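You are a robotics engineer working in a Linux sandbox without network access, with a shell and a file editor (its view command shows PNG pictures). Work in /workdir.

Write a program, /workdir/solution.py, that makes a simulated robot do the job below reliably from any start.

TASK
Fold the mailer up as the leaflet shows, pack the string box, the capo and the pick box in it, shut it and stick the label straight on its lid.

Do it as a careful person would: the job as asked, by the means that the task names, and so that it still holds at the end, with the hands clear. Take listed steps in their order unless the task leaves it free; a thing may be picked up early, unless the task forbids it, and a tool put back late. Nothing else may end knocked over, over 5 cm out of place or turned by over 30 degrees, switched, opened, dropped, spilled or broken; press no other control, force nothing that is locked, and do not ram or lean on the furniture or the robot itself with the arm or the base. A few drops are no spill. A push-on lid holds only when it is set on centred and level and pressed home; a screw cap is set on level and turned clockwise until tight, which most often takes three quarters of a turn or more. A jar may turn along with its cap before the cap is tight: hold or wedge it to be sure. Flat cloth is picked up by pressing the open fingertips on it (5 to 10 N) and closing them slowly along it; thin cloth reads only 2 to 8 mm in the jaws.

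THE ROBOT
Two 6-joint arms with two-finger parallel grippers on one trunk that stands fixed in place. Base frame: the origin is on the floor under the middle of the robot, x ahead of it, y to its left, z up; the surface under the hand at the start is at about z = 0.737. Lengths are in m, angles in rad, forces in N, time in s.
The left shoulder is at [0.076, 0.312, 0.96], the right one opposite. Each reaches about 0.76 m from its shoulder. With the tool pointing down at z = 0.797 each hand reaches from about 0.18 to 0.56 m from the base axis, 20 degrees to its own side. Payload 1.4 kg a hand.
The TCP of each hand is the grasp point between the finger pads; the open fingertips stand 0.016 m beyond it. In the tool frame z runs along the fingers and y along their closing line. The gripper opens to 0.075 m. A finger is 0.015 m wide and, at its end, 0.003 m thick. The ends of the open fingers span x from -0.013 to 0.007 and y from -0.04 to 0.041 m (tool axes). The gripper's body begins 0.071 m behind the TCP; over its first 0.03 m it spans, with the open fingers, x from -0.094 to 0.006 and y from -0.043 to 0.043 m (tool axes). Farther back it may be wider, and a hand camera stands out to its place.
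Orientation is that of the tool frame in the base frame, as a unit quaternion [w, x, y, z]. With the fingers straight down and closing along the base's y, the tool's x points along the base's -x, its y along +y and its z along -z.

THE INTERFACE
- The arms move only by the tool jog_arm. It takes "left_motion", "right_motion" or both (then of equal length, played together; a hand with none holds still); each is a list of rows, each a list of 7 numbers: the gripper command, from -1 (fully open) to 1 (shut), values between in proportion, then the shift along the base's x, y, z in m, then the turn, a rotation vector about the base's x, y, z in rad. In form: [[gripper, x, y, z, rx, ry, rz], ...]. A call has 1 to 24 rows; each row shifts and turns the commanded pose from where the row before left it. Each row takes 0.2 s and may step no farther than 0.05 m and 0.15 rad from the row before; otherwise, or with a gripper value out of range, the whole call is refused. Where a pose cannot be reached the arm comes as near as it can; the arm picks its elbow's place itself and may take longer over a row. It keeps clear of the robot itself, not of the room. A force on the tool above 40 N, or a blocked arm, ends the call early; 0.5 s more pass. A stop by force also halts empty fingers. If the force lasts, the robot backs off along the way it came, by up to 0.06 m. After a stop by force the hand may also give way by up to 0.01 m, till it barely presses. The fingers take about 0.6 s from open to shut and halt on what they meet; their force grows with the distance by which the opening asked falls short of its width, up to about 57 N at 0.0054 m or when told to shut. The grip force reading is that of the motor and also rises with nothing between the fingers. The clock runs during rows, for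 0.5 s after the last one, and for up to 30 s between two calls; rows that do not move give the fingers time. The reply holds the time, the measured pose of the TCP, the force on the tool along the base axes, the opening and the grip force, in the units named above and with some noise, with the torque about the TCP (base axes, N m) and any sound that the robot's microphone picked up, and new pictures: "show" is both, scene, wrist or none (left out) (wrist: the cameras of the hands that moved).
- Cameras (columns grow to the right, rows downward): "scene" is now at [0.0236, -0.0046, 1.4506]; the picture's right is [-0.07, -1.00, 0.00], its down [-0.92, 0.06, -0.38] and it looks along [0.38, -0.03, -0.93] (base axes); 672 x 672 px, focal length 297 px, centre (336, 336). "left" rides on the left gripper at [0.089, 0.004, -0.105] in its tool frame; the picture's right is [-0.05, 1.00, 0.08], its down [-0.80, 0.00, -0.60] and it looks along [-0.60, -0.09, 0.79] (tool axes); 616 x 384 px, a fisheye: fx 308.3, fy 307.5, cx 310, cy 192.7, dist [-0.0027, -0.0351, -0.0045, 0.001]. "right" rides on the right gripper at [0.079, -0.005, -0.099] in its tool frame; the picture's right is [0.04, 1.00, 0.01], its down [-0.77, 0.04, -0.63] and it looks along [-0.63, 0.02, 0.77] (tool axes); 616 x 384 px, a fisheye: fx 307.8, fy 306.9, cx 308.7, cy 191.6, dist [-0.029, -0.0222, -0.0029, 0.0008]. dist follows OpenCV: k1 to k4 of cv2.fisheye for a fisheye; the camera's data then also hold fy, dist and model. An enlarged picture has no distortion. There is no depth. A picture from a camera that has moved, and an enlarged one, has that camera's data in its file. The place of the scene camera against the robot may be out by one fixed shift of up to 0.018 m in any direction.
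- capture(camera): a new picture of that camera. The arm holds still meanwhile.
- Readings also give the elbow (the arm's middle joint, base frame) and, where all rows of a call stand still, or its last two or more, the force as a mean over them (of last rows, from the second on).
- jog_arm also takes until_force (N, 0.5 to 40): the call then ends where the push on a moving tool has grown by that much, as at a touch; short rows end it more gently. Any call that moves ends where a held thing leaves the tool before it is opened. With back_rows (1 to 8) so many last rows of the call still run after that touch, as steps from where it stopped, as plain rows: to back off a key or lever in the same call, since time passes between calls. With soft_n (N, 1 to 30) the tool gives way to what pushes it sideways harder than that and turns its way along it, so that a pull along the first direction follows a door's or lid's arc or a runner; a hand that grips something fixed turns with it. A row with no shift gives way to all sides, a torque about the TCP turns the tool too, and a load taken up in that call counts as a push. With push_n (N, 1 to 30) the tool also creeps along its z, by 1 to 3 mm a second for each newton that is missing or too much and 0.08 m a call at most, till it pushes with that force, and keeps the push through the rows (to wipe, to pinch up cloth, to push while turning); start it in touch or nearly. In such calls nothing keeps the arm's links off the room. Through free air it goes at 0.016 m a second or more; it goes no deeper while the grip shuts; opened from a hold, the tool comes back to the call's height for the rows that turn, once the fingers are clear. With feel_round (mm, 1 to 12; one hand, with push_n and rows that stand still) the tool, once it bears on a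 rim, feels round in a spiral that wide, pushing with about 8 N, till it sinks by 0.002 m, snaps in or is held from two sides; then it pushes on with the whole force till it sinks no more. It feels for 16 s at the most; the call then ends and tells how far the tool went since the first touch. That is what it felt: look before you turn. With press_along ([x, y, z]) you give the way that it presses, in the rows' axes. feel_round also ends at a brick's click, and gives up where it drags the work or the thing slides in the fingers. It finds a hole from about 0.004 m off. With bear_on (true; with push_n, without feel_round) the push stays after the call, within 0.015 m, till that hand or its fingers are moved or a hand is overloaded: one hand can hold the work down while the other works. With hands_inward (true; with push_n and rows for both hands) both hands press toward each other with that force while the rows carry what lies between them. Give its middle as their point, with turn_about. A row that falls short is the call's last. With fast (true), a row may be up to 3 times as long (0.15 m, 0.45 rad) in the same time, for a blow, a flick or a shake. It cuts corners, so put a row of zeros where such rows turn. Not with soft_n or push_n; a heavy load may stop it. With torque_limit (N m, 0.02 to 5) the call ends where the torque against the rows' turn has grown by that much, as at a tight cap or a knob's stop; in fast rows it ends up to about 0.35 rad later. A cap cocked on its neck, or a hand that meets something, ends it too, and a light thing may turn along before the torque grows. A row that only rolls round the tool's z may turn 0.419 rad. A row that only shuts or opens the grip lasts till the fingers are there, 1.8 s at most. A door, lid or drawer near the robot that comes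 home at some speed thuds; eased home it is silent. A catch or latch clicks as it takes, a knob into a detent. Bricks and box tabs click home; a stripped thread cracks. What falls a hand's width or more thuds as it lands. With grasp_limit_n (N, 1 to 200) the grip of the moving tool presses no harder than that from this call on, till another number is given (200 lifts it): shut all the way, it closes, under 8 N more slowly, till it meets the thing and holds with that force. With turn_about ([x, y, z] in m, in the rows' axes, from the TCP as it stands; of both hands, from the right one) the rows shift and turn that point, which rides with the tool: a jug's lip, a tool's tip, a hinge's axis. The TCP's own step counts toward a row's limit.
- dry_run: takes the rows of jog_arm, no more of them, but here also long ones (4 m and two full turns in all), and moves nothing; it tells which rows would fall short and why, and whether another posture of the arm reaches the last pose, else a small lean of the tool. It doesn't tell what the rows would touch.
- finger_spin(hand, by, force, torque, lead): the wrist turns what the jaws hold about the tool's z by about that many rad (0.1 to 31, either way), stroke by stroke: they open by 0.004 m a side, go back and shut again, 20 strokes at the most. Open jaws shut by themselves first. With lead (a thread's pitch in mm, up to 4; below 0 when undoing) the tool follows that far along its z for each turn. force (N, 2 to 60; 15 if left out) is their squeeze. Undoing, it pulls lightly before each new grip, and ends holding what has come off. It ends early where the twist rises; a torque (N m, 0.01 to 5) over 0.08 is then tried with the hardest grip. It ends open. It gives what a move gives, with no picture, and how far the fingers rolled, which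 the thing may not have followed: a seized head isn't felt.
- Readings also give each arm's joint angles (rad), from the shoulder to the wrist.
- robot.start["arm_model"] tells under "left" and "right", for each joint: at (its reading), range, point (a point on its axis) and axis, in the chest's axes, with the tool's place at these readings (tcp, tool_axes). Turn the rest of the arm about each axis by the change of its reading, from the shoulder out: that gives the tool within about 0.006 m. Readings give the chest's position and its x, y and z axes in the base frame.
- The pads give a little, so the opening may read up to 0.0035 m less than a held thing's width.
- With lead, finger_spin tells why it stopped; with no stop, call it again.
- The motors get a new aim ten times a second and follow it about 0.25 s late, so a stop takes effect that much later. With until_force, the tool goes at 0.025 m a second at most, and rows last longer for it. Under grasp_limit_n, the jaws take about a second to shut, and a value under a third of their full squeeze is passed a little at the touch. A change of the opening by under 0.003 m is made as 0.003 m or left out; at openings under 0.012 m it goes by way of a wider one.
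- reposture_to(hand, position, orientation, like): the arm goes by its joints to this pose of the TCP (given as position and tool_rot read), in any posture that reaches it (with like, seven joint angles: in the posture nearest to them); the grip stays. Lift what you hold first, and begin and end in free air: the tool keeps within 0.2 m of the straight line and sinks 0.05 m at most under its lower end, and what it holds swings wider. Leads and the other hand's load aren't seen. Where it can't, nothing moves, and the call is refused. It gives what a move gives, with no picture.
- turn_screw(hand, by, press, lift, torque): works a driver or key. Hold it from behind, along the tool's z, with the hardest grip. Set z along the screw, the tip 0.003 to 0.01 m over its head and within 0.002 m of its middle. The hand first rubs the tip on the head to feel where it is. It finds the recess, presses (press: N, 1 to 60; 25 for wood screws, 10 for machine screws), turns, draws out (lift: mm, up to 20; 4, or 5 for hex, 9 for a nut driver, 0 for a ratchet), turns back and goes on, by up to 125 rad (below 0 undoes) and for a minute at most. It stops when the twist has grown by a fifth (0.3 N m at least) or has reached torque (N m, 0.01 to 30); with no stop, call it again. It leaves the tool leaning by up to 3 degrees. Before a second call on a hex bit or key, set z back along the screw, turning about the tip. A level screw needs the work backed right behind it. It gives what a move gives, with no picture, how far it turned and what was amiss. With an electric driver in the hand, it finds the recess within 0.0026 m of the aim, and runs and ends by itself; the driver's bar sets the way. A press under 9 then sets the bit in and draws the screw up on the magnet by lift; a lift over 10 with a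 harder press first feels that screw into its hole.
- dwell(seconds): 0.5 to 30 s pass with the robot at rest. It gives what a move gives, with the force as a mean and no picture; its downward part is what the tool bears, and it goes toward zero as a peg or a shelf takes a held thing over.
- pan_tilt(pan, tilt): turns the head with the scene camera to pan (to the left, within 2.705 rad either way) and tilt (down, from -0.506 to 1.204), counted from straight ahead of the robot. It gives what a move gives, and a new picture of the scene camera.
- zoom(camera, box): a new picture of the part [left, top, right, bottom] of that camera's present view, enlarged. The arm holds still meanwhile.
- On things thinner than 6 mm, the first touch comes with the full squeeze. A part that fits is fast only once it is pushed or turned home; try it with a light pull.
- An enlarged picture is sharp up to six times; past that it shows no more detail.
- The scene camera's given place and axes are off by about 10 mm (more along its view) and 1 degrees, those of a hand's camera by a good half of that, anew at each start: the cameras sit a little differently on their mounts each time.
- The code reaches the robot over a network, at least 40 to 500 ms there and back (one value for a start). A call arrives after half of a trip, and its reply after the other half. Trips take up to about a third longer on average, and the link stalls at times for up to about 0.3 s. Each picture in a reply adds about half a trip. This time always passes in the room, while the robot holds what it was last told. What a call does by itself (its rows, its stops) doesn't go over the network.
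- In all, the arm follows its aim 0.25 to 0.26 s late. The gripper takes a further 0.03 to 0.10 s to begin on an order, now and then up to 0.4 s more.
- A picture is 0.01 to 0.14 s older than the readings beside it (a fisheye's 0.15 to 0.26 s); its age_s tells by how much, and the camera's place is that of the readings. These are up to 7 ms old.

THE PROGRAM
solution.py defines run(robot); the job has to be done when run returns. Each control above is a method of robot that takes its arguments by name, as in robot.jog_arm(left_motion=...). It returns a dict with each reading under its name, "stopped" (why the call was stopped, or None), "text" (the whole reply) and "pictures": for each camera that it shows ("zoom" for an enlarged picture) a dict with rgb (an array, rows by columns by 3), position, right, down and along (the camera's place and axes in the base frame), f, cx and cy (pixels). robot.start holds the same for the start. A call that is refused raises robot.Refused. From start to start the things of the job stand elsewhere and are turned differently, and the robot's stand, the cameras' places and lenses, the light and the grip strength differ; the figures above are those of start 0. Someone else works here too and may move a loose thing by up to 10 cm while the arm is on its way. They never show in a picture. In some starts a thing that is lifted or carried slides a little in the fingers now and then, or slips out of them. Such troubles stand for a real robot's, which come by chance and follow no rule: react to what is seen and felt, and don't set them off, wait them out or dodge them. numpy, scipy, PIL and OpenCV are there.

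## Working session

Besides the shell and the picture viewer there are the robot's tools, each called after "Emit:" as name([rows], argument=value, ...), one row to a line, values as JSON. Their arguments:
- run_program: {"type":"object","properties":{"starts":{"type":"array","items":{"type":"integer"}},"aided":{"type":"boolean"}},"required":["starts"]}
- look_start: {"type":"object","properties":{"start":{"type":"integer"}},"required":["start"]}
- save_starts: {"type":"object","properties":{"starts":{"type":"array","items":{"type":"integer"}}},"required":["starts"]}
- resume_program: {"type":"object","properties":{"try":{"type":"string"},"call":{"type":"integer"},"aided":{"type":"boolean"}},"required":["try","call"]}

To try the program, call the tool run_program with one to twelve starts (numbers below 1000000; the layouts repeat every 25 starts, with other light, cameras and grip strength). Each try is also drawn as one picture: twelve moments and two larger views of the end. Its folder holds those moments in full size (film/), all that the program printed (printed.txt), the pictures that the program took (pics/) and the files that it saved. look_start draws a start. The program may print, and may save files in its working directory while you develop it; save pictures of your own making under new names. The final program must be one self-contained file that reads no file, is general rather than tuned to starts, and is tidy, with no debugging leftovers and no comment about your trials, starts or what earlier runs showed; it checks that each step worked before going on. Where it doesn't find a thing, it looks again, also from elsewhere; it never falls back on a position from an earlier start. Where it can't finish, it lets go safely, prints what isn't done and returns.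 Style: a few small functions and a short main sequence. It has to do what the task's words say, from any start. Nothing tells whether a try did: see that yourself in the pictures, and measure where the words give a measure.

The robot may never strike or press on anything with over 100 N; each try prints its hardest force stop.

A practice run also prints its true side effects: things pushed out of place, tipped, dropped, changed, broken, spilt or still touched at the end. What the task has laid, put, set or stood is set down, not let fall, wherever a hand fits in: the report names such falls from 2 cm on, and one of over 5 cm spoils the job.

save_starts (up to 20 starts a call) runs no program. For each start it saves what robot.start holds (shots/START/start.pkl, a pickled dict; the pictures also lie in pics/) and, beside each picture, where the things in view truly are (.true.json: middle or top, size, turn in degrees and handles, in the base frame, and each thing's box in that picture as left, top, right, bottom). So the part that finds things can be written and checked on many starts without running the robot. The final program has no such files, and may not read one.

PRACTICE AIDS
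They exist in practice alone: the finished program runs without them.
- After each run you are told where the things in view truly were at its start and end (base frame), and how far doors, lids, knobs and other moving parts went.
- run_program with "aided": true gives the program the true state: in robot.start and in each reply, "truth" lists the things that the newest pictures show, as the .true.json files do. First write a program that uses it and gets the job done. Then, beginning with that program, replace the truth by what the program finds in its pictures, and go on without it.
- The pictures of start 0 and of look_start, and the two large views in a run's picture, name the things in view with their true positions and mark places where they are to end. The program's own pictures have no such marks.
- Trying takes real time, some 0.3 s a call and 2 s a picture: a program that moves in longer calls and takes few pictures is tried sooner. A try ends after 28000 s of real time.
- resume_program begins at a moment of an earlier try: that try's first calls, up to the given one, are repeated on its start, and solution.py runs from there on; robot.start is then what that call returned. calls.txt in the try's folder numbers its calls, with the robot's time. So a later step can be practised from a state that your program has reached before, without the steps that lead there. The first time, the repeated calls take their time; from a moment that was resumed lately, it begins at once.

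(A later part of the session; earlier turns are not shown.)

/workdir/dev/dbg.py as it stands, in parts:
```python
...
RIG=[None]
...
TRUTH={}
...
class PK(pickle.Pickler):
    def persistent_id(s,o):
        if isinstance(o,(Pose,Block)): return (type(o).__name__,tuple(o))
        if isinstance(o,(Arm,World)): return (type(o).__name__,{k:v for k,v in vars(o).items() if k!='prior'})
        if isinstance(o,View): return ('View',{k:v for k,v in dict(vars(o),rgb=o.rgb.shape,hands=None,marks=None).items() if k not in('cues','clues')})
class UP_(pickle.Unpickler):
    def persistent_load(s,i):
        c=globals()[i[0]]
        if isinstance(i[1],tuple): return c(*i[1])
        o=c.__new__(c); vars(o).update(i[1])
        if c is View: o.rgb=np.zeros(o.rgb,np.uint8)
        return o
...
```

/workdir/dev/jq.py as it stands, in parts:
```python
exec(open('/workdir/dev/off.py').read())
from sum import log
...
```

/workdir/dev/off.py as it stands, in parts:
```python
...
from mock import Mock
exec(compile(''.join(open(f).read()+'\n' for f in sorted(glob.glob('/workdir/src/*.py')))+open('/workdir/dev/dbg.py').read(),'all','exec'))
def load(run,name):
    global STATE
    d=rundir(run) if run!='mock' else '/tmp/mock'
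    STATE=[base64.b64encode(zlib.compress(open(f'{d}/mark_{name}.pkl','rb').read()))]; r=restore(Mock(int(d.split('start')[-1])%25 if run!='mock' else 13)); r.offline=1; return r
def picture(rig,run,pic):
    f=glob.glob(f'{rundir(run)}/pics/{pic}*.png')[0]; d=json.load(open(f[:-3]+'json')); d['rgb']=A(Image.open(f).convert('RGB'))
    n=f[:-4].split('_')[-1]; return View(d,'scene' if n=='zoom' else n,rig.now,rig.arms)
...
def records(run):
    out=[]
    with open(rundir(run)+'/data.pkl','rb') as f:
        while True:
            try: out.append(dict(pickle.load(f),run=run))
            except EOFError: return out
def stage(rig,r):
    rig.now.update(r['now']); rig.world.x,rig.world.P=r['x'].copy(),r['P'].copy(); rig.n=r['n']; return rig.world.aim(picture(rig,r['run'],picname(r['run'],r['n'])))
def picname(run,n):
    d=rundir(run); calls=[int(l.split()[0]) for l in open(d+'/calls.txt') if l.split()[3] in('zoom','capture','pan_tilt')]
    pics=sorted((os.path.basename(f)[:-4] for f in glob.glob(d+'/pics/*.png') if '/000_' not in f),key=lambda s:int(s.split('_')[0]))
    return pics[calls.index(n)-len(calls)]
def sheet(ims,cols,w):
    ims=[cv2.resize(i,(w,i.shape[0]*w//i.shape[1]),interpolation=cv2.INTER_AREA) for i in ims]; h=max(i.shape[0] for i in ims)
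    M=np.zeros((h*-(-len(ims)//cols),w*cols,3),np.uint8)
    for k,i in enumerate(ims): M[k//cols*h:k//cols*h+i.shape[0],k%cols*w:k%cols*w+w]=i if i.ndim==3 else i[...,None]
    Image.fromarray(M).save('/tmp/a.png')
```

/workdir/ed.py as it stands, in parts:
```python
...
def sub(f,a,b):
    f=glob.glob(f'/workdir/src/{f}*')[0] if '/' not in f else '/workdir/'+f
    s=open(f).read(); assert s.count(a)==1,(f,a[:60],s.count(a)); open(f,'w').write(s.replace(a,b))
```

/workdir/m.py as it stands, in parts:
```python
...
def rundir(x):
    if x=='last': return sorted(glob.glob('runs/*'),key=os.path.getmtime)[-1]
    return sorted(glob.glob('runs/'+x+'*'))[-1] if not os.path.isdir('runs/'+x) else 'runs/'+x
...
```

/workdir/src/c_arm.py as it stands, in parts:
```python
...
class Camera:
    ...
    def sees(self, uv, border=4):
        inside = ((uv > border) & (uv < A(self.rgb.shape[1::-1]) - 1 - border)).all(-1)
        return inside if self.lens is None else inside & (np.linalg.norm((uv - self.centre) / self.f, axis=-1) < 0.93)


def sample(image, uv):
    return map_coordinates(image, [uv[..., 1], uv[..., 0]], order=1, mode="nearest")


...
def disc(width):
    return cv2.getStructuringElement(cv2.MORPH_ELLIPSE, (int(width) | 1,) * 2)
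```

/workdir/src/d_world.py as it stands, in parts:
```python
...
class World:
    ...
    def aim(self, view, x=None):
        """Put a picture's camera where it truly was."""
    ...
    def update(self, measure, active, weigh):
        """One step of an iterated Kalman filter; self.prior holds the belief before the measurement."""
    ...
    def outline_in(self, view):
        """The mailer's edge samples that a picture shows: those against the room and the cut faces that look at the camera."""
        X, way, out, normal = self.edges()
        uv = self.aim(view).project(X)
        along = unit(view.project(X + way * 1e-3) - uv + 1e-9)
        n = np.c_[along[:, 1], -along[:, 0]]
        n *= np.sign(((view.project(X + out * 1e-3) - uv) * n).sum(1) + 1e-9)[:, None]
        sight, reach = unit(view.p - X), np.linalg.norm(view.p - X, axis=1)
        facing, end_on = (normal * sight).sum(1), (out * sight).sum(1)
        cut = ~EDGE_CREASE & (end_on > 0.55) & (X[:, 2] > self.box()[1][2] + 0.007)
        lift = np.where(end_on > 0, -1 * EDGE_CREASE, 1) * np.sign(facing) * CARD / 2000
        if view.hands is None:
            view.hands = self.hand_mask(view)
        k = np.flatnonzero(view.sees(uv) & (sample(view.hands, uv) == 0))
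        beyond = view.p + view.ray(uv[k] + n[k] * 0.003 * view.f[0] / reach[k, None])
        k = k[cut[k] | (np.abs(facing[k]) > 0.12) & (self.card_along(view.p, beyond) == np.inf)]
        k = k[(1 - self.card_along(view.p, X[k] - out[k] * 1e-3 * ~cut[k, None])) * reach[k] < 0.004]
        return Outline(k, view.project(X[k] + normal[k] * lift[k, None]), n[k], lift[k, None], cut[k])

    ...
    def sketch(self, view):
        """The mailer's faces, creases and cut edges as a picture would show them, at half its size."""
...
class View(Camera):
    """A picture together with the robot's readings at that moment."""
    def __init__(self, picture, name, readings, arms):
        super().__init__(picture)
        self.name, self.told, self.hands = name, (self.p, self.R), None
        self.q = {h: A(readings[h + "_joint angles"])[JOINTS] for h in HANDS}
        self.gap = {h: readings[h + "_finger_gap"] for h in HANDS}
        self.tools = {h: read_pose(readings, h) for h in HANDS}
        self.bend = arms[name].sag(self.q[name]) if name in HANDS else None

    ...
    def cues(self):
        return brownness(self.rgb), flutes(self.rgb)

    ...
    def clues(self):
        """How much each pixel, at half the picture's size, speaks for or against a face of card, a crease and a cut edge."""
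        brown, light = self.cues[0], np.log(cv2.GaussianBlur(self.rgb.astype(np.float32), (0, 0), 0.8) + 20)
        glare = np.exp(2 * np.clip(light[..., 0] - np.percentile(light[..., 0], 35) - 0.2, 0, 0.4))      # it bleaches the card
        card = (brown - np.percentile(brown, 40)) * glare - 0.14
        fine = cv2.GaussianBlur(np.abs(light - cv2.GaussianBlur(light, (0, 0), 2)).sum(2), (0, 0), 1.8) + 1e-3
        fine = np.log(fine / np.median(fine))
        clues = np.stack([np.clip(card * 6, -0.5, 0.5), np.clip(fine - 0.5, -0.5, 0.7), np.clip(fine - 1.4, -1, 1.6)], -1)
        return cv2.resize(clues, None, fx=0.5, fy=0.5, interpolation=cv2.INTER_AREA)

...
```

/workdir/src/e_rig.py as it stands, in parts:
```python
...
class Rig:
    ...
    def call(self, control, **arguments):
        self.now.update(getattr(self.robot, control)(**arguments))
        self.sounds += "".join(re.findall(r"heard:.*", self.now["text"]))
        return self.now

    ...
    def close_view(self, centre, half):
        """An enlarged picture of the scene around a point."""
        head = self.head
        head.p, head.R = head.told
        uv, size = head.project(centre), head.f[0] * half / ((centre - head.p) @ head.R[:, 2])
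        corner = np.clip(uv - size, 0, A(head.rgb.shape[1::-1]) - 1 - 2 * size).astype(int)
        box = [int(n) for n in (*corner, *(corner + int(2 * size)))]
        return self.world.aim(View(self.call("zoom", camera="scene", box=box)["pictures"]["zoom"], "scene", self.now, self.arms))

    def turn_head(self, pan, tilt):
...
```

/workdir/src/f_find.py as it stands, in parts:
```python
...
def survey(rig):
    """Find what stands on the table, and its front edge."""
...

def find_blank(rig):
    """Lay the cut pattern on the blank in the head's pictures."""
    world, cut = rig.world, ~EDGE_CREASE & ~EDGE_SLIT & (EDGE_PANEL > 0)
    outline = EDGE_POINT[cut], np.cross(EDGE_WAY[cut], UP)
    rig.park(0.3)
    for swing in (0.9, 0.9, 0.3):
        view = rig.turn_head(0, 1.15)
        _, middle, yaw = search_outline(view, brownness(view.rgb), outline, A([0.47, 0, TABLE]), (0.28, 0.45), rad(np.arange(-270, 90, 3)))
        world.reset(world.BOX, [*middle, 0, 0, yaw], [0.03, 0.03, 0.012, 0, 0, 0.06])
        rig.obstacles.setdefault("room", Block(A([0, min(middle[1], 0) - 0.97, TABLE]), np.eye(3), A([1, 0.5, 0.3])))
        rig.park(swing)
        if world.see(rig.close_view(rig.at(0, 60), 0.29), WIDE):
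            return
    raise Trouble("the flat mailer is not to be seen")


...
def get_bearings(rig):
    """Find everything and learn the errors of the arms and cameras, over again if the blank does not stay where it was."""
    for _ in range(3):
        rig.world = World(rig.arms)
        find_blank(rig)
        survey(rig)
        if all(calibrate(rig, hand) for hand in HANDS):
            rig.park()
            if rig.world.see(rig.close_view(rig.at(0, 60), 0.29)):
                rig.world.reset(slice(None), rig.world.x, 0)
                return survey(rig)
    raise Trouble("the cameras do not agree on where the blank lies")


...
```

View /tmp/a.png

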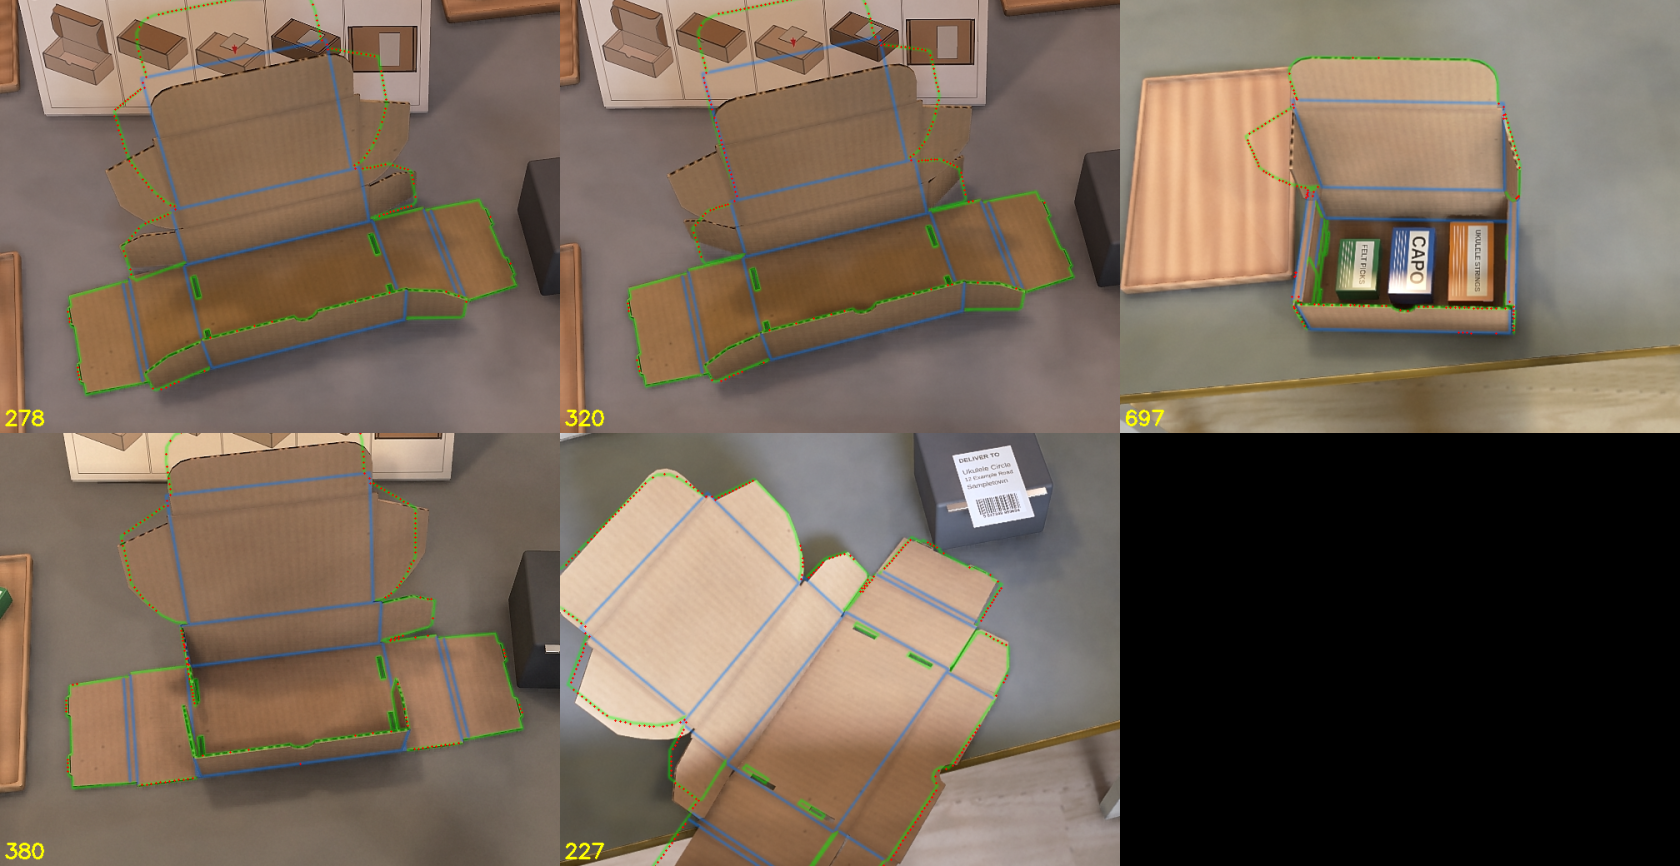

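```bash
cd /workdir && cat ed.py; grep -n "turn_head\|\.head\b" src/*.py; cat src/m_main.py src/k_lid.py; sed -n 1,12p runs/118_start2/calls.txt 2>/dev/null | cut -c1-150; ls runs | tail -3
```

```text
import glob
def sub(f,a,b):
    f=glob.glob(f'/workdir/src/{f}*')[0] if '/' not in f else '/workdir/'+f
    s=open(f).read(); assert s.count(a)==1,(f,a[:60],s.count(a)); open(f,'w').write(s.replace(a,b))
src/e_rig.py:266:        head = self.head
src/e_rig.py:273:    def turn_head(self, pan, tilt):
src/e_rig.py:274:        self.head = View(self.call("pan_tilt", pan=pan, tilt=tilt)["pictures"]["scene"], "scene", self.now, self.arms)
src/e_rig.py:275:        return self.head
src/f_find.py:131:        view = rig.turn_head(0, 1.15)
# ---------------------------------------------------------------- the job

def square_up(rig, wish, within):
    """Bring the mailer, if need be, this near (x, y, yaw) to the best place for what comes next."""
    goal = PLACES[place_dislikes(rig, wish).argmin()]

    def is_square(tries):
        look(rig)
        return (np.cos(rig.world.place() - goal) > np.cos(A(within) * (1 + tries / 2))).all()
    if not is_square(0):
        persist(rig, "squaring the mailer up", lambda _: shift_mailer(rig, goal), is_square)


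def steps():
    yield "finding the things", get_bearings
    yield "turning the blank", partial(square_up, wish=FOR_WALLS, within=(1, 1, 0.52))
    yield "lifting the back wall", partial(raise_wall, wall="back", least=44)
    for wall in FORE:
        yield f"raising the {wall} wall", partial(raise_wall, wall=wall, least=83)
    yield "squaring the mailer up", partial(square_up, wish=FOR_SIDES, within=(0.025, 0.035, 0.11))
    for wall in FORE:
        yield f"keeping the {wall} wall up", partial(raise_wall, wall=wall, least=77)
    for hand, wall in product(HANDS, FORE):
        yield f"folding the {hand} {wall} ear in", partial(fold_ear, hand=hand, wall=wall)
    for hand in HANDS:
        yield f"folding the {hand} side wall", partial(fold_side, hand=hand)
    for name in SLOT:
        yield f"packing the {name}", partial(pack, name=name)
    yield "shutting the lid", shut_lid
    yield "sticking the label on", label_lid


def run(robot):
    rig, to_do = Rig(robot), list(steps())
    try:
        while to_do:
            to_do[0][1](rig)
            del to_do[0]
    except (Trouble, robot.Refused) as trouble:
        with suppress(Trouble, robot.Refused):
            let_go(rig)
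        print(f"Stopped: {trouble}. Not done: {', '.join(what for what, _ in to_do)}.")
# ---------------------------------------------------------------- the lid

LID = ["lid", "tuck", "wingL", "wingR"]


def backstop(rig, hand):
    """The plan by which a hand stands its shut fingers on the table right behind the back wall."""
    s, options = SIDE[hand], []
    for u, tilt, away, far in product((38, 48), (44, 52), (0.02, 0.15), ((0.08, 0.035, 0), (0.045, 0.025, 0.05), (0, 0.02, 0.07))):
        hold = pressing(rig.at(s * u, 74, 1), tilted(rig, (s, away), tilt, (0, -1)), 10)
        near = [hold[0].moved(rig.world.box()[0] @ (A(far) * [s, 1, 1])), hold[0].moved(rig.way(s, 0.4) * 0.01)]
        options.append(((u - 38) / 10 + 5 * away + 30 * far[2], Way(near=near, hold=hold[1:])))
    return options, rig.world.card(["back"])


def wing_options(rig, hand, wanted):
    """Ways to take a wing of the standing lid by its faces from above and bend it in."""
    name, s = "wing" + END[hand], SIDE[hand]
    wing, start = crease(rig, name, 198), rig.world.angle(name)
    for lean, peak in product((50, 58, 65), (wanted, wanted - 8)):
        def held(angle, gap=0.0):
            return Pose(wing.at(29, angle), wing.tool(angle, -s * lean, s), gap)
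        yield (lean - 50) / 4 + (wanted - peak) / 2, Way(
            pinch=[held(start, 0.04).back(0.05), held(start, 0.04), held(start)], bend=[held(angle) for angle in np.linspace(start, peak, 8)[1:]],
            leave=[held(90), held(90, 0.03), held(90, 0.03).back(0.06)])


def tuck_options(rig, hand, wanted):
    """Ways to take the tuck flap by its faces and bend it forward."""
    s, a, b = SIDE[hand], rig.world.angle("lid"), rig.world.angle("tuck")
    for u, lean, camera, peak in product((0, s * 25), (0, 15, 30, 42), (1, -1), wanted - A([0, 9, 18])):
        lid = crease(rig, "lid", u)

        def held(angle, bend, radius=27, gap=0.0):
            return Pose(lid.next(119.5, angle).at(radius, angle + bend), lid.tool(angle + bend, s * lean, camera), gap)
        yield (lean / 30) ** 2 + (wanted - peak) / 4 + abs(u) / 50, Way(
            pinch=[held(a, b, 75, 0.05), held(a, b, gap=0.05), held(a, b)],
            bend=[held(*angles) for angles in np.linspace((a, b), (-6, peak), 6)[1:]],
            leave=[held(0, 0.58 * peak, radius, gap) for radius, gap in ((27, 0), (27, 0.04), (75, 0.04))])


def fold_flap(rig, hand, name, options, peak, least):
    """Bend a wing or the tuck flap until it stays at the least angle."""
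    world = rig.world

    def step(tries):
        way = set_to(rig, FOR_LID, hand, lambda: ((options(rig, hand, peak + 6 * tries), world.card(LID)), backstop(rig, OTHER[hand])))
        pinch(rig, hand, way.pinch, 0.02)
        rig.move({hand: way.bend}, step=0.015, wait=22)
        rig.move({hand: way.leave}, step=0.02)
        world.expect(**{name: least + 5})

    def is_bent(tries):
        look(rig, {"lid": range(-10, 21, 2), name: range(0, 111, 4)})
        return world.angle(name) > least - 3 * tries
    persist(rig, f"folding the lid's {'tuck flap' if name == 'tuck' else hand + ' wing'}", step, is_bent)


def nearer_hand(rig):
    return LEFT if rig.at(0, 0)[1] > -0.02 else RIGHT


def crease_options(rig, hand):
    """Ways to push the bent tuck flap on under the lid with one finger, till both fingers have the fold between them."""
    s, a, b = SIDE[hand], rig.world.angle("lid"), rig.world.angle("tuck")
    lid = crease(rig, "lid", -s * 40)
    for lean, camera in product((0, 12, 24, 34), (1, -1)):
        push = [Pose(lid.next(119.5, angle).at(36, angle + bend, -CARD / 2) - gap / 2 * lid.along(tool + 90),
                     lid.tool(tool, s * lean, camera), gap, force * rig.way(0, 1, -1.5))
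                for angle, bend, tool, gap, force in np.linspace((a, b, 10, 0.055, 0), (41, 120, 22, 0.042, 3.5), 5)]
        yield (lean / 20) ** 2, Way(near=[push[0].moved(-far * lid.along(min(a + b, 75) + 110)) for far in (0.06, 0.007)], push=push,
                                    leave=[push[-1].eased(gap=0.06), push[-1].back(0.08, gap=OPEN)])


def crease_tuck(rig, gap):
    """Squeeze the tuck flap against the lid; the narrower the gap, the farther it stays bent."""
    world, hand = rig.world, nearer_hand(rig)
    way = set_to(rig, FOR_LID, hand, lambda: ((crease_options(rig, hand), world.card(LID)), backstop(rig, OTHER[hand])))
    rig.move({hand: way.near})
    rig.settle(hand)
    rig.track(hand, way.push, 0.016)
    rig.move({hand: [rig.goal[hand].moved(gap=gap)]}, wait=22, grasp_limit_n=200)
    rig.trim[hand] *= 0
    rig.push(hand, way.leave, step=0.015)
    world.expect(lid=20, tuck=95)


def shut_options(rig, hand):
    """Ways to take the lid by its front fold, steer the tuck flap in behind the front wall and press the lid home with one finger."""
    lid, start = crease(rig, "lid", 0), rig.world.angle("lid")
    for lean, camera, tilt in product((0, 12, 24, 34), (1, -1), (39, 32)):
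        def fork(angle, tool, gap):
            return Pose(lid.at(90, angle, -CARD / 2) + gap / 2 * lid.along(tool + 90), lid.tool(tool, SIDE[hand] * lean, camera), gap)
        seat, home = fork(start, max(start - 38, -8), 0.042), fork(91, 0, 0.06)
        yield (lean / 20) ** 2 + (39 - tilt) / 2, Way(
            near=[seat.back(0.08), seat.back(0.015)], lower=[seat, fork(56, 22, 0.04)], insert=[fork(56, 22, 0.029), fork(77, tilt, 0.029)],
            home=[fork(78, 18, 0.036), fork(81, 0, 0.06), home], leave=[home.moved(UP * 0.07)])


def lead_lid_down(rig):
    world, hand = rig.world, nearer_hand(rig)
    way = make_room(rig, lambda: {hand: (list(shut_options(rig, hand)), world.card(LID + ["front"]))}, FOR_LID)[hand]
    rig.travel({hand: way[0]})
    check_mailer(rig)
    rig.move({hand: way.near}, grasp_limit_n=200)
    rig.settle(hand)
    rig.track(hand, way.lower)
    rig.move({hand: way.insert[:1]}, wait=3)
    rig.track(hand, way.insert + way.home)
    rig.move({hand: [way.home[-1].moved(force=-5 * UP)]}, step=0.012, wait=15)
    rig.trim[hand] *= 0
    rig.move({hand: way.leave}, step=0.02)
    world.expect(lid=89)


def shut_lid(rig):
    world = rig.world
    for hand in (RIGHT, LEFT):
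        fold_flap(rig, hand, "wing" + END[hand], wing_options, 154, 79)
    fold_flap(rig, nearer_hand(rig), "tuck", tuck_options, 105, 38)

    def step(tries):
        if world.angle("tuck") < 70 or tries == 3:
            crease_tuck(rig, 0.018 * (tries < 3))
        else:
            lead_lid_down(rig)

    def is_shut(_):
        look(rig, {"lid": range(0, 93, 3), "tuck": range(40, 111, 7)})
        return world.angle("lid") > 84
    persist(rig, "shutting the lid", step, is_shut, 7)
    world.fix(back=90, lid=90, tuck=90, wingL=90, wingR=90)
1 2.6 s jog_arm
2 4.2 s pan_tilt
3 7.9 s jog_arm
4 8.2 s zoom
5 8.8 s zoom
6 11.7 s jog_arm
7 12.1 s zoom
8 13.5 s jog_arm
9 13.9 s zoom
10 15.3 s jog_arm
11 15.7 s zoom
12 16.3 s zoom
118_start5
118_start7
118_start9
```

```bash
cd /workdir && cat src/g_hold.py
```

```text
# ---------------------------------------------------------------- holding and moving the mailer

END = {LEFT: "L", RIGHT: "R"}
PLACES = A(list(product(np.arange(0.33, 0.52, 0.02), np.arange(-0.26, 0.27, 0.02), rad(np.arange(-130, -49, 8)))))
# Places (x, y, yaw) where the arms best reach the work.
FOR_WALLS, FOR_SIDES, FOR_LID = A([0.455, -0.02, -1.34]), A([0.445, 0, -1.57]), A([0.4, 0, -1.57])


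class Hinge(NamedTuple):
    """Places and tool axes about a point of a crease (mm, degrees; at 0 its panel lies along flat)."""
    point: np.ndarray
    axis: np.ndarray
    flat: np.ndarray

    def along(self, angle):
        return rot(self.axis * rad(angle)) @ self.flat

    def at(self, radius, angle, ahead=0.0):
        return self.point + (self.along(angle) * radius + self.along(angle + 90) * ahead) / 1000

    def next(self, radius, angle):
        """The crease at the far edge of this one's panel."""
        return self._replace(point=self.at(radius, angle))

    def tool(self, angle, lean, camera):
        """The hand stands out at this angle, closes across the crease, leans along it and has its camera that way."""
        return frame(-self.along(angle) - self.axis * np.tan(rad(lean)), x=self.axis * camera)

    def pushing(self, length, angle, R, gap, overlap=0, force=0.0):
        """The pose in which one finger's pad, reaching that far over the panel's far edge, holds it at this angle."""
        z, y = R[:, 2], R[:, 1] * np.sign(np.cross(R[:, 1], R[:, 2]) @ self.axis)
        inward = z / np.linalg.norm(np.cross(z, self.axis)) if z @ self.along(angle + 90) < 0 else -self.along(angle)
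        return Pose(self.at(length, angle, -CARD / 2) + inward * overlap / 1000 + y * gap / 2, R, gap, force * self.along(angle + 90))

    def turned(self, pose, angle):
        R = rot(self.axis * rad(angle))
        return pose.carried(R, self.point - R @ self.point)


def crease(rig, name, place):
    """A panel's crease as it lies now, at this u or v of the pattern."""
    parent, (u, v), (a, b), _ = PANELS[name]
    R, t = rig.world.panels()[parent]
    return Hinge(t + R @ A([place if a else u, v if a else place, CARD / 2]) / 1000, R @ [a, b, 0], R @ [-b, a, 0])


def tilted(rig, toward, tilt, camera):
    """Tool axes for a hand that leans by tilt toward a way (u, v), with its camera toward a way (u, v)."""
    return frame(-rig.way(*toward) * np.sin(rad(tilt)) - UP * np.cos(rad(tilt)), x=rig.way(*camera))


def pressing(p, R, force):
    """Touch first and only then bear down, so that nothing slides."""
    return [Pose(p + 0.018 * UP, R), Pose(p - 0.003 * UP, R), Pose(p, R, 0.0, -force * UP)]


def pin_options(rig, spots, force, height=CARD):
    """Ways for a hand to hold the mailer down at one of these spots (dislike, u, v)."""
    return [(dislike + (tilt / 35) ** 2, Way(hold=pressing(p, R, force)))
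            for dislike, u, v in spots for p in [rig.at(u, v, height)] for tilt, R in LEANS]


def side_parts(hand):
    return [name + END[hand] for name in ("outer", "top", "inner", "fear", "bear")]


def wall_grip_options(rig, hand, force):
    """Ways to grip a finished side wall and press it down, with a twist that keeps the mailer's far end on the table too."""
    s, options = SIDE[hand], []
    for place, lean, camera in product((-24, -10), (12, 20, 26), (s, -s)):
        outer = crease(rig, "outer" + END[hand], place)
        grip = Pose(outer.at(18, 90, 3.3), outer.tool(90, s * lean, camera))
        borne = Pose(grip.p, rot(rig.way(0, -s) * force * 0.005) @ grip.R, 0.0, -force * UP)
        options.append((abs(lean - 20) / 8 + (place + 24) / 20 + (camera != s), Way(
            hold=[grip.back(0.06, gap=0.04), grip.back(0.03, gap=0.04), grip.moved(gap=0.028), grip, borne])))
    return options


def take_hold(rig, ways):
    """Follow ways whose last two poses are the touch and the press."""
    rig.exits.update({h: way[-2::-1] for h, way in ways.items()})
    rig.move({h: way[:-2] for h, way in ways.items()}, step=0.02, grasp_limit_n=200)
    if any(np.linalg.norm(rig.miss(h)) > 0.015 for h in ways):
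        raise Trouble("a hand meets something on its way in")
    rig.settle(*ways, within=0.002)
    rig.move({h: way[-2:-1] for h, way in ways.items()}, step=0.008, wait=2)
    if any(way[0].gap and not 0.005 < rig.gap(h) < 0.016 for h, way in ways.items()):
        raise Trouble("the side wall is not in the fingers")
    rig.move({h: way[-1:] for h, way in ways.items()}, step=0.01)


def draw_back(rig, hand):
    """Ease off and take a hand out of whatever it is in."""
    rig.trim[hand] = np.zeros(3)
    pose = Pose(*rig.pose(hand), min(rig.gap(hand) + 0.015, OPEN))
    options = [(dislike, [pose.back(far).moved(UP * high)])
               for dislike, far, high in ((30, 0, 0.005), (0, 0.06, 0.01), (2, 0.03, 0.04), (4, 0, 0.06), (15, 0.025, 0.005))]
    with suppress(Trouble):
        rig.move({hand: [pose] + options[rig.rate(hand, options, rig.world.card())[0].argmin()][1]}, step=0.012)


def let_go(rig):
    for _ in range(3):
        exits, rig.exits = rig.exits, {}
        with suppress(Trouble):
            if exits:
                rig.move({h: way[:1] for h, way in exits.items()}, step=0.015)
                rig.trim.update({h: np.zeros(3) for h in exits})
                rig.move(exits, step=0.015)
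            return rig.park()
        for hand in HANDS:
            draw_back(rig, hand)
    raise Trouble("the arms do not get clear")


def crowding(rig, places):
    """For each of these places, the cost of the mailer coming near other things or the robot, or its floor near the table's edge."""
    now = rig.world.place()
    middles = places * LEVEL + rig.at(0, 0) * UP
    edges = (rig.world.edges()[0][::3] - rig.at(0, 0)) @ rot(UP * (now - places)) + middles[:, None]
    room = np.minimum(rig.room(edges), edges[..., 0] - 0.12).min(1)
    return short(room, 0.025, 0.006) + short(room, 0.006, 0.0007) + short(-rig.table.distance(middles), 0.09, 0.02)


def next_stop(rig, goal):
    """A place on the way to a goal that takes only a small turn and shift."""
    now = rig.world.place()
    turn = (goal[2] - now[2] + np.pi) % (2 * np.pi) - np.pi
    hops = np.ceil(np.hypot(turn / 0.55, np.linalg.norm((goal - now) * LEVEL) / 0.14))
    if hops < 2:
        return A([*goal[:2], now[2] + turn])
    stops = now + ((goal - now) * LEVEL + UP * turn) / hops + A([(x, y, 0) for x, y in product(np.arange(-0.04, 0.045, 0.01), repeat=2)])
    cost = sum(crowding(rig, places) for places in (stops, (stops + now) / 2, stops + UP * turn / hops / 4))
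    return stops[(cost + np.linalg.norm((stops - goal) * LEVEL, axis=1) / 0.03).argmin()]


def slide_options(rig, hand, motions):
    """Ways for a hand to press on a level panel on its own side and take that along. The fingers creep on card, so they go farther."""
    panels, middles, options = rig.world.panels(), A([turn @ rig.at(0, 0) + shift for turn, shift in motions]), []
    spots = [(0, "lid", 55, 152), (0, "lid", 55, 200)] if rig.world.angle("lid") > 80 else [
        (0, "floor", 55, 0), (0, "outer", 125, 0), (4, "inner", 186, 0), (0, "front", 70, -88), (0, "back", 70, 88), (0, "lid", 40, 150)]
    for (dislike, name, u, v), end in product(spots, HANDS):
        R, t = panels.get(name + END[end]) or panels[name]
        spot = t + R @ flat([(SIDE[end] * u, v)])[0] + UP * CARD / 2000
        track = A([turn @ spot + shift for turn, shift in motions])
        track += 0.5 * (track - track[2]) - 0.25 * (middles - middles[2])
        aside, drag = -SIDE[hand] * (motions[2][0] @ (spot - rig.at(0, 0)))[1], 4 * unit(track[-1] - spot + 1e-9) - 10 * UP
        for tilt, R in LEANS[::2] if abs(R[2, 2]) > 0.99 and aside > 0 else []:
            options.append((dislike + 5 - aside / 0.04 + (tilt / 25) ** 2, Way(
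                hold=pressing(track[0], R, 10), draw=[Pose(p, R, 0.0, drag) for p in track[1:]], leave=pressing(track[-1], R, 0)[1::-1])))
    card, (R, t) = rig.world.card(), motions[-1]
    costs = [rig.rate(hand, [(dislike, way[part]) for dislike, way in options], points)[0]
             for part, points in ((slice(3), card), (slice(-3, None), card @ R.T + t))]
    return [(cost, way) for cost, (_, way) in zip(np.max(costs, 0), options)]


def carry_options(rig, hand, motions):
    """Ways for a hand to take the mailer along by a finished side wall."""
    grips, card = wall_grip_options(rig, hand, 0.5), rig.world.card(side_parts(hand))
    costs = [rig.rate(hand, [(dislike, way.carried(R, t)) for dislike, way in grips], card @ R.T + t)[0] for R, t in motions]
    return [(cost, Way(hold=way, draw=[way[-1].carried(*m) for m in motions[1:]], leave=way.carried(*motions[-1])[-2::-1]))
            for cost, (_, way) in zip(np.max(costs, 0), grips)]


def move_mailer(rig, goal):
    """Take the mailer over the table: by a finished side wall if it is open and has one, else under both hands."""
    world = rig.world
    motions = [motion(world.place(), place) for place in np.linspace(world.place(), goal, 5)]
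    if world.angle("outerL") > 80 > world.angle("lid"):
        plans = [{h: (carry_options(rig, h, motions), [-UP])} for h in HANDS if world.angle("outer" + END[h]) > 80]
        ways = rig.best(min(plans, key=lambda plan: rig.weigh(plan)[0]))
    else:
        ways = rig.best({h: (slide_options(rig, h, motions), [-UP]) for h in HANDS})
    rig.travel({h: way[0] for h, way in ways.items()})
    check_mailer(rig)
    take_hold(rig, {h: way.hold for h, way in ways.items()})
    rig.exits = {}
    rig.move({h: way.draw for h, way in ways.items()}, step=0.008, turn=0.08)
    rig.settle(*ways, within=0.004, most=0.025)
    world.x[world.PLACE], rig.exits = goal, {h: way.leave for h, way in ways.items()}
    let_go(rig)
    look(rig)


def better_place(rig, plan, wish, least):
    """The place for the mailer, if there is one, where the hands' plans cost least and less than this."""
    world, here, goal = rig.world, rig.world.x.copy(), None
    dislikes = place_dislikes(rig, wish)
    order = dislikes.copy()
    for _ in range(30):
        k = order.argmin()
        if order[k] >= least:
            break
        world.x[world.PLACE] = PLACES[k]
        cost = dislikes[k] + rig.weigh(plan(), least=least - dislikes[k])[0]
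        least, goal = (cost, PLACES[k]) if cost < least else (least, goal)
        order += 6 * np.exp(-(((PLACES - PLACES[k]) / [0.03, 0.045, 0.2]) ** 2).sum(1))
        order[k] = np.inf
    world.x = here
    return goal


def make_room(rig, plan, wish):
    """The hands' ways for a step, after moving the mailer if they reach it much better elsewhere."""
    least, ways = rig.weigh(plan())
    for bother in (12, 25, 60):
        goal = better_place(rig, plan, wish, least - bother) if least > bother else None
        if goal is None:
            break
        shift_mailer(rig, goal)
        least, ways = rig.weigh(plan())
    if not ways:
        raise Trouble("there is no room for the arms to do it")
    return ways


def place_dislikes(rig, wish):
    """How much worse than the best each place is: crowded, far from the wished one or with the feeder in the right hand's way."""
    beside = PLACES * LEVEL + rig.at(0, 0) * UP + rot(UP * PLACES) @ [0.17, 0.12, 0.04]
    dislikes = crowding(rig, PLACES) + ((np.abs(PLACES - wish) / [0.03, 0.018, 0.14]) ** [2, 1, 2]).sum(1)
    dislikes += short(rig.obstacles["feeder"].distance(beside), 0.11, 0.025)
    return dislikes - dislikes.min()


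def shift_mailer(rig, goal):
    for _ in range(12):
        stop = next_stop(rig, goal)
        move_mailer(rig, stop)
        if np.allclose(np.sin(stop - goal), 0):
            return
    raise Trouble("the mailer does not turn")


def is_near(seen, thing):
    return seen and np.linalg.norm(seen.middle - thing.middle) < 0.012 and abs(seen.axes[:, 0] @ thing.axes[:, 1]) < 0.15


def make_sure(rig, seen, place):
    """Go on only if a thing is still seen in its place, or was found there again after the arms had hidden it."""
    if not seen and not any(np.linalg.norm(place - doubt) < 0.006 for doubt in rig.doubts):
        rig.doubts.append(place)
        raise Doubt("it is not seen where it was")


def check_mailer(rig):
    """Look past the arms whether the mailer is still in its place."""
    world, before = rig.world, rig.world.x
    world.nudge(rig.close_view(rig.at(0, 50, 30), 0.27), world.SLIDES, (16, 8, 4, 2))
    moved, world.x = np.abs(world.x - before)[world.PLACE], before
    make_sure(rig, (moved < [0.007, 0.007, 0.05]).all(), rig.at(0, 0))


def set_to(rig, wish, hand, plans):
    """Bring a hand to the beginning of its work and let the other one hold the mailer. plans gives (options, card to avoid) for each."""
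    world, other = rig.world, OTHER[hand]
    ways = make_room(rig, lambda: {h: (list(options), card) for h, (options, card) in zip((hand, other), plans())}, wish)
    planned = world.place()
    rig.travel({h: way[0] for h, way in ways.items()})
    check_mailer(rig)
    take_hold(rig, {other: ways[other].carried(*motion(planned, world.place()))})
    world.loosen(0.003, 1)
    world.see(rig.view(hand))
    return ways[hand].carried(*motion(planned, world.place()))


def persist(rig, what, step, is_done, tries=4):
    """Take a step until it is seen to be done. Both are told how often it has been taken before."""
    rig.doubts, failures = [], 0
    while failures < tries and len(rig.doubts) < 12:
        try:
            step(failures)
        except Trouble as trouble:
            print(f"{what}: {trouble}")
            failures -= isinstance(trouble, Doubt)
            for hand in set(HANDS) - set(rig.exits):
                draw_back(rig, hand)
        let_go(rig)
        if is_done(max(failures, 0)):
            return
        failures += 1
    raise Trouble(f"{what} does not work")
```

```bash
cd /workdir && cat > /tmp/p.py <<'EOF'
from ed import sub
sub('d_','''        self.name, self.told, self.hands = name, (self.p, self.R), None
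''','''        self.name, self.told, self.hands = name, (self.p, self.R), None
        self.backdrop = np.zeros(self.rgb.shape[:2], np.float32)        # by how much the room is browner than the table
''')
sub('d_','''        brown, light = self.cues[0], np.log(cv2.GaussianBlur(self.rgb.astype(np.float32), (0, 0), 0.8) + 20)
''','''        brown, light = self.cues[0] - self.backdrop, np.log(cv2.GaussianBlur(self.rgb.astype(np.float32), (0, 0), 0.8) + 20)
''')
sub('d_','''        card = (brown - np.percentile(brown, 40)) * glare - 0.14
''','''        card = (brown - np.percentile(brown, 40)) * glare + self.backdrop / 2 - 0.14
        card = np.clip(card * 6, -0.5, 0.5) * np.interp(self.backdrop, (0.2, 0.28), (1, 0))
''')
sub('d_','''np.stack([np.clip(card * 6, -0.5, 0.5), np.clip(fine - 0.5, -0.5, 0.7), np.clip(fine - 1.4, -1, 1.6)], -1)
''','''np.stack([card, np.clip(fine - 0.5, -0.5, 0.7), np.clip(fine - 1.4, -1, 1.6)], -1).astype(np.float32)
''')
sub('d_','''        k = np.flatnonzero(view.sees(uv) & (sample(view.hands, uv) == 0))
''','''        k = np.flatnonzero(view.sees(uv) & (sample(view.hands, uv) == 0) & (cut | (sample(view.backdrop, uv) < 0.2)))
''')
sub('e_','''        box = [int(n) for n in (*corner, *(corner + int(2 * size)))]
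        return self.world.aim(View(self.call("zoom", camera="scene", box=box)["pictures"]["zoom"], "scene", self.now, self.arms))
''','''        box = left, top, right, bottom = [int(n) for n in (*corner, *(corner + int(2 * size)))]
        view = View(self.call("zoom", camera="scene", box=box)["pictures"]["zoom"], "scene", self.now, self.arms)
        view.backdrop = cv2.resize(head.backdrop[top:bottom, left:right], view.rgb.shape[1::-1])
        return self.world.aim(view)
''')
sub('f_','''def find_blank(rig):''','''def note_backdrop(rig):
    """Note where the head sees a room that is browner than the table around the blank."""
    head = rig.head = rig.view("scene")
    blank = cv2.resize(rig.world.sketch(head)[..., 0], head.rgb.shape[1::-1])
    near, around = (cv2.dilate(blank, disc(width)) > 0 for width in (11, 31))
    browner = cv2.GaussianBlur(head.cues[0], (0, 0), 1) - np.median(head.cues[0][around & ~near])
    head.backdrop = cv2.morphologyEx(np.maximum(browner, 0) * ~near, cv2.MORPH_CLOSE, disc(21))


def find_blank(rig):''')
sub('f_','''                return survey(rig)
''','''                note_backdrop(rig)
                return survey(rig)
''')
sub('dev/dbg.py',"dict(vars(o),rgb=o.rgb.shape,hands=None,marks=None)","dict(vars(o),rgb=o.rgb.shape,hands=None,marks=None,backdrop=(np.clip(o.backdrop,0,1)*100).round().astype(np.uint8))")
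sub('dev/dbg.py',"if c is View: o.rgb=np.zeros(o.rgb,np.uint8)","if c is View: o.rgb=np.zeros(o.rgb,np.uint8); o.backdrop=getattr(o,'backdrop',o.rgb[...,0]).astype(np.float32)/100")
sub('dev/off.py',"rig.n=r['n']; return rig.world.aim(picture(rig,r['run'],picname(r['run'],r['n'])))",'''rig.n=r['n']; v=rig.world.aim(picture(rig,r['run'],picname(r['run'],r['n'])))
    if v.name=='scene' and not os.environ.get('NOBD'):
        h=head_of(rig,r['run']); v.backdrop=sample(h.backdrop,(np.stack(np.meshgrid(*map(np.arange,v.rgb.shape[1::-1])),-1)-v.centre)/v.f*h.f+h.centre)
    return v
HEADS={}
def head_of(rig,run):
    if run in HEADS: return HEADS[run]
    d=rundir(run); m=sorted(int(f.split('_')[-1][:-4]) for f in glob.glob(d+'/mark_*'))[1]; keep=RIG[0],dict(TRUTH); r=load(run,m); RIG[0]=keep[0]; TRUTH.update(keep[1])
    if not r.head.backdrop.any():
        calls=[l.split() for l in open(d+'/calls.txt')][:m]; h=picture(r,run,picname(run,[int(c[0]) for c in calls if c[3]=='pan_tilt'][-1])); w=picture(r,run,picname(run,m))
        uv=(np.stack(np.meshgrid(*map(np.arange,h.rgb.shape[1::-1])),-1)-h.centre)/h.f*w.f+w.centre; ins=w.sees(uv,0)
        h.rgb=np.where(ins[...,None],cv2.remap(w.rgb,uv.astype(np.float32),None,cv2.INTER_LINEAR),h.rgb); r.view=lambda n:h; note_backdrop(r)
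    HEADS[run]=r.head; return r.head''')
EOF
python3 /tmp/p.py 2>&1 || PYTHONPATH=. python3 /tmp/p.py; cat > /tmp/t.py <<'EOF'
exec(open('/workdir/dev/off.py').read())
ims=[]
for s in (2,5,7,22):
    run=f'118_start{s}'; rig=load(run,0); h=head_of(rig,run)
    ims+=[h.rgb[60:560],np.clip(h.backdrop*600,0,255).astype(np.uint8)[60:560]]
sheet(ims,4,450)
EOF
python3 /tmp/t.py
```

```text
(no output)
```

View /tmp/a.png

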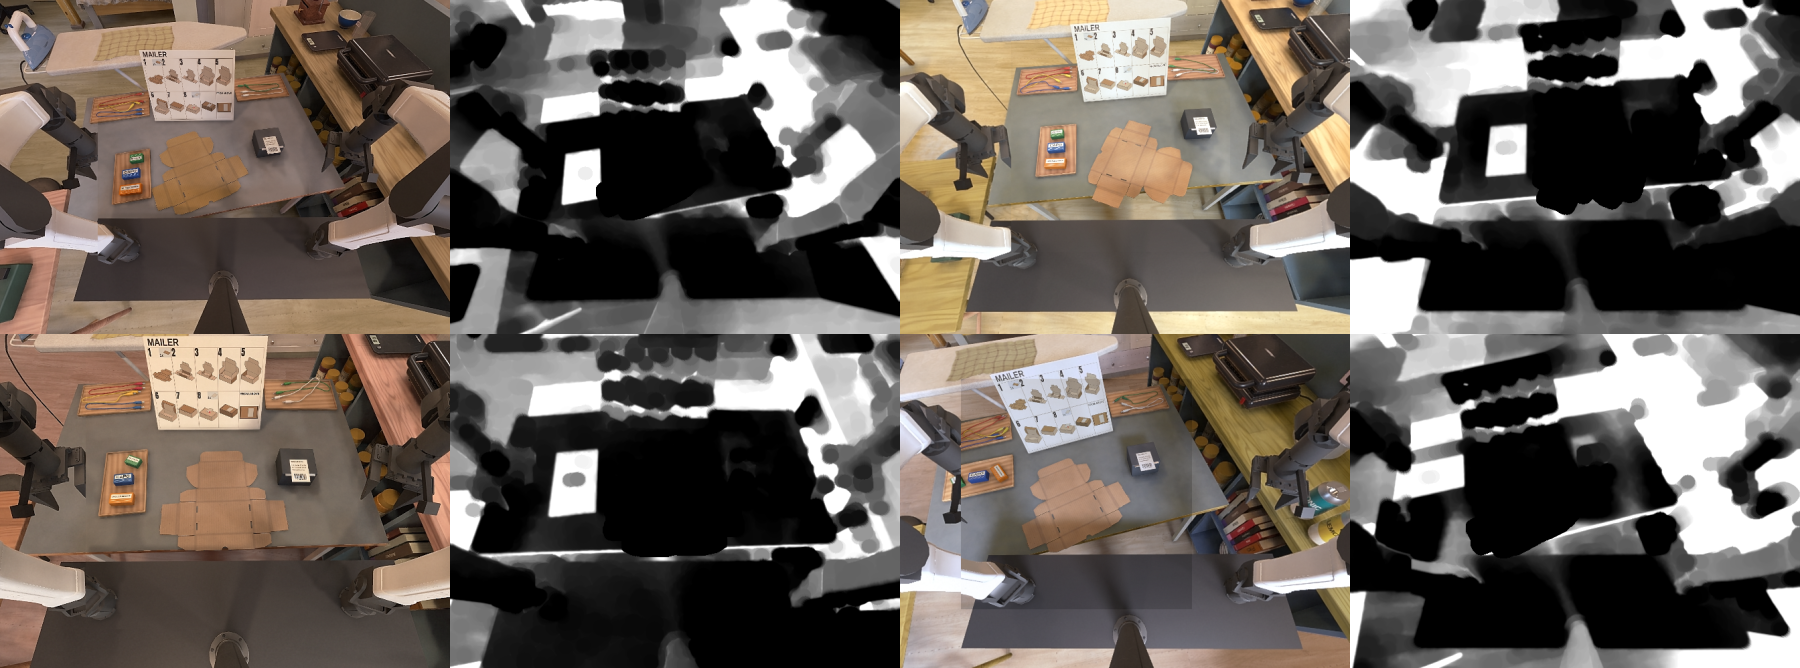

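```bash
cd /workdir && python3 dev/ev.py 118_start2,278,320 118_start5,697 118_start7,380 118_start22,227; cat > /tmp/t.py <<'EOF'
exec(open('/workdir/dev/off.py').read())
ims=[]
for s,n in ((2,278),(5,697),(22,227)):
    run=f'118_start{s}'; rig=load(run,0); r=[r for r in records(run) if r['n']==n][0]; v=stage(rig,r)
    ims+=[v.rgb,np.clip(v.cues[0]*300,0,255).astype(np.uint8),np.clip(v.backdrop*300,0,255).astype(np.uint8),np.clip(128+v.clues[...,0]*250,0,255).astype(np.uint8)]
sheet(ims,4,400)
EOF
python3 /tmp/t.py
```

```text
start2 278 0.76 err [1 2 0] 1.2s wingL=1~8 back~90 bearL~-10
start2 320 0.63 err [0 2 0] 1.2s wingL=0~-85 back~38 bearL~44
start5 697 0.74 err [-1 -1  0] 1.8s  lid~-1 wingL~88
start7 380 0.67 err [1 0 0] 1.2s wingR=-0~7 fearR~90
start22 227 0.11 err [ 9  9 -5] 0.9s wingL=1~-8 back=46~17 lid=-1~17 tuck=-0~25
```

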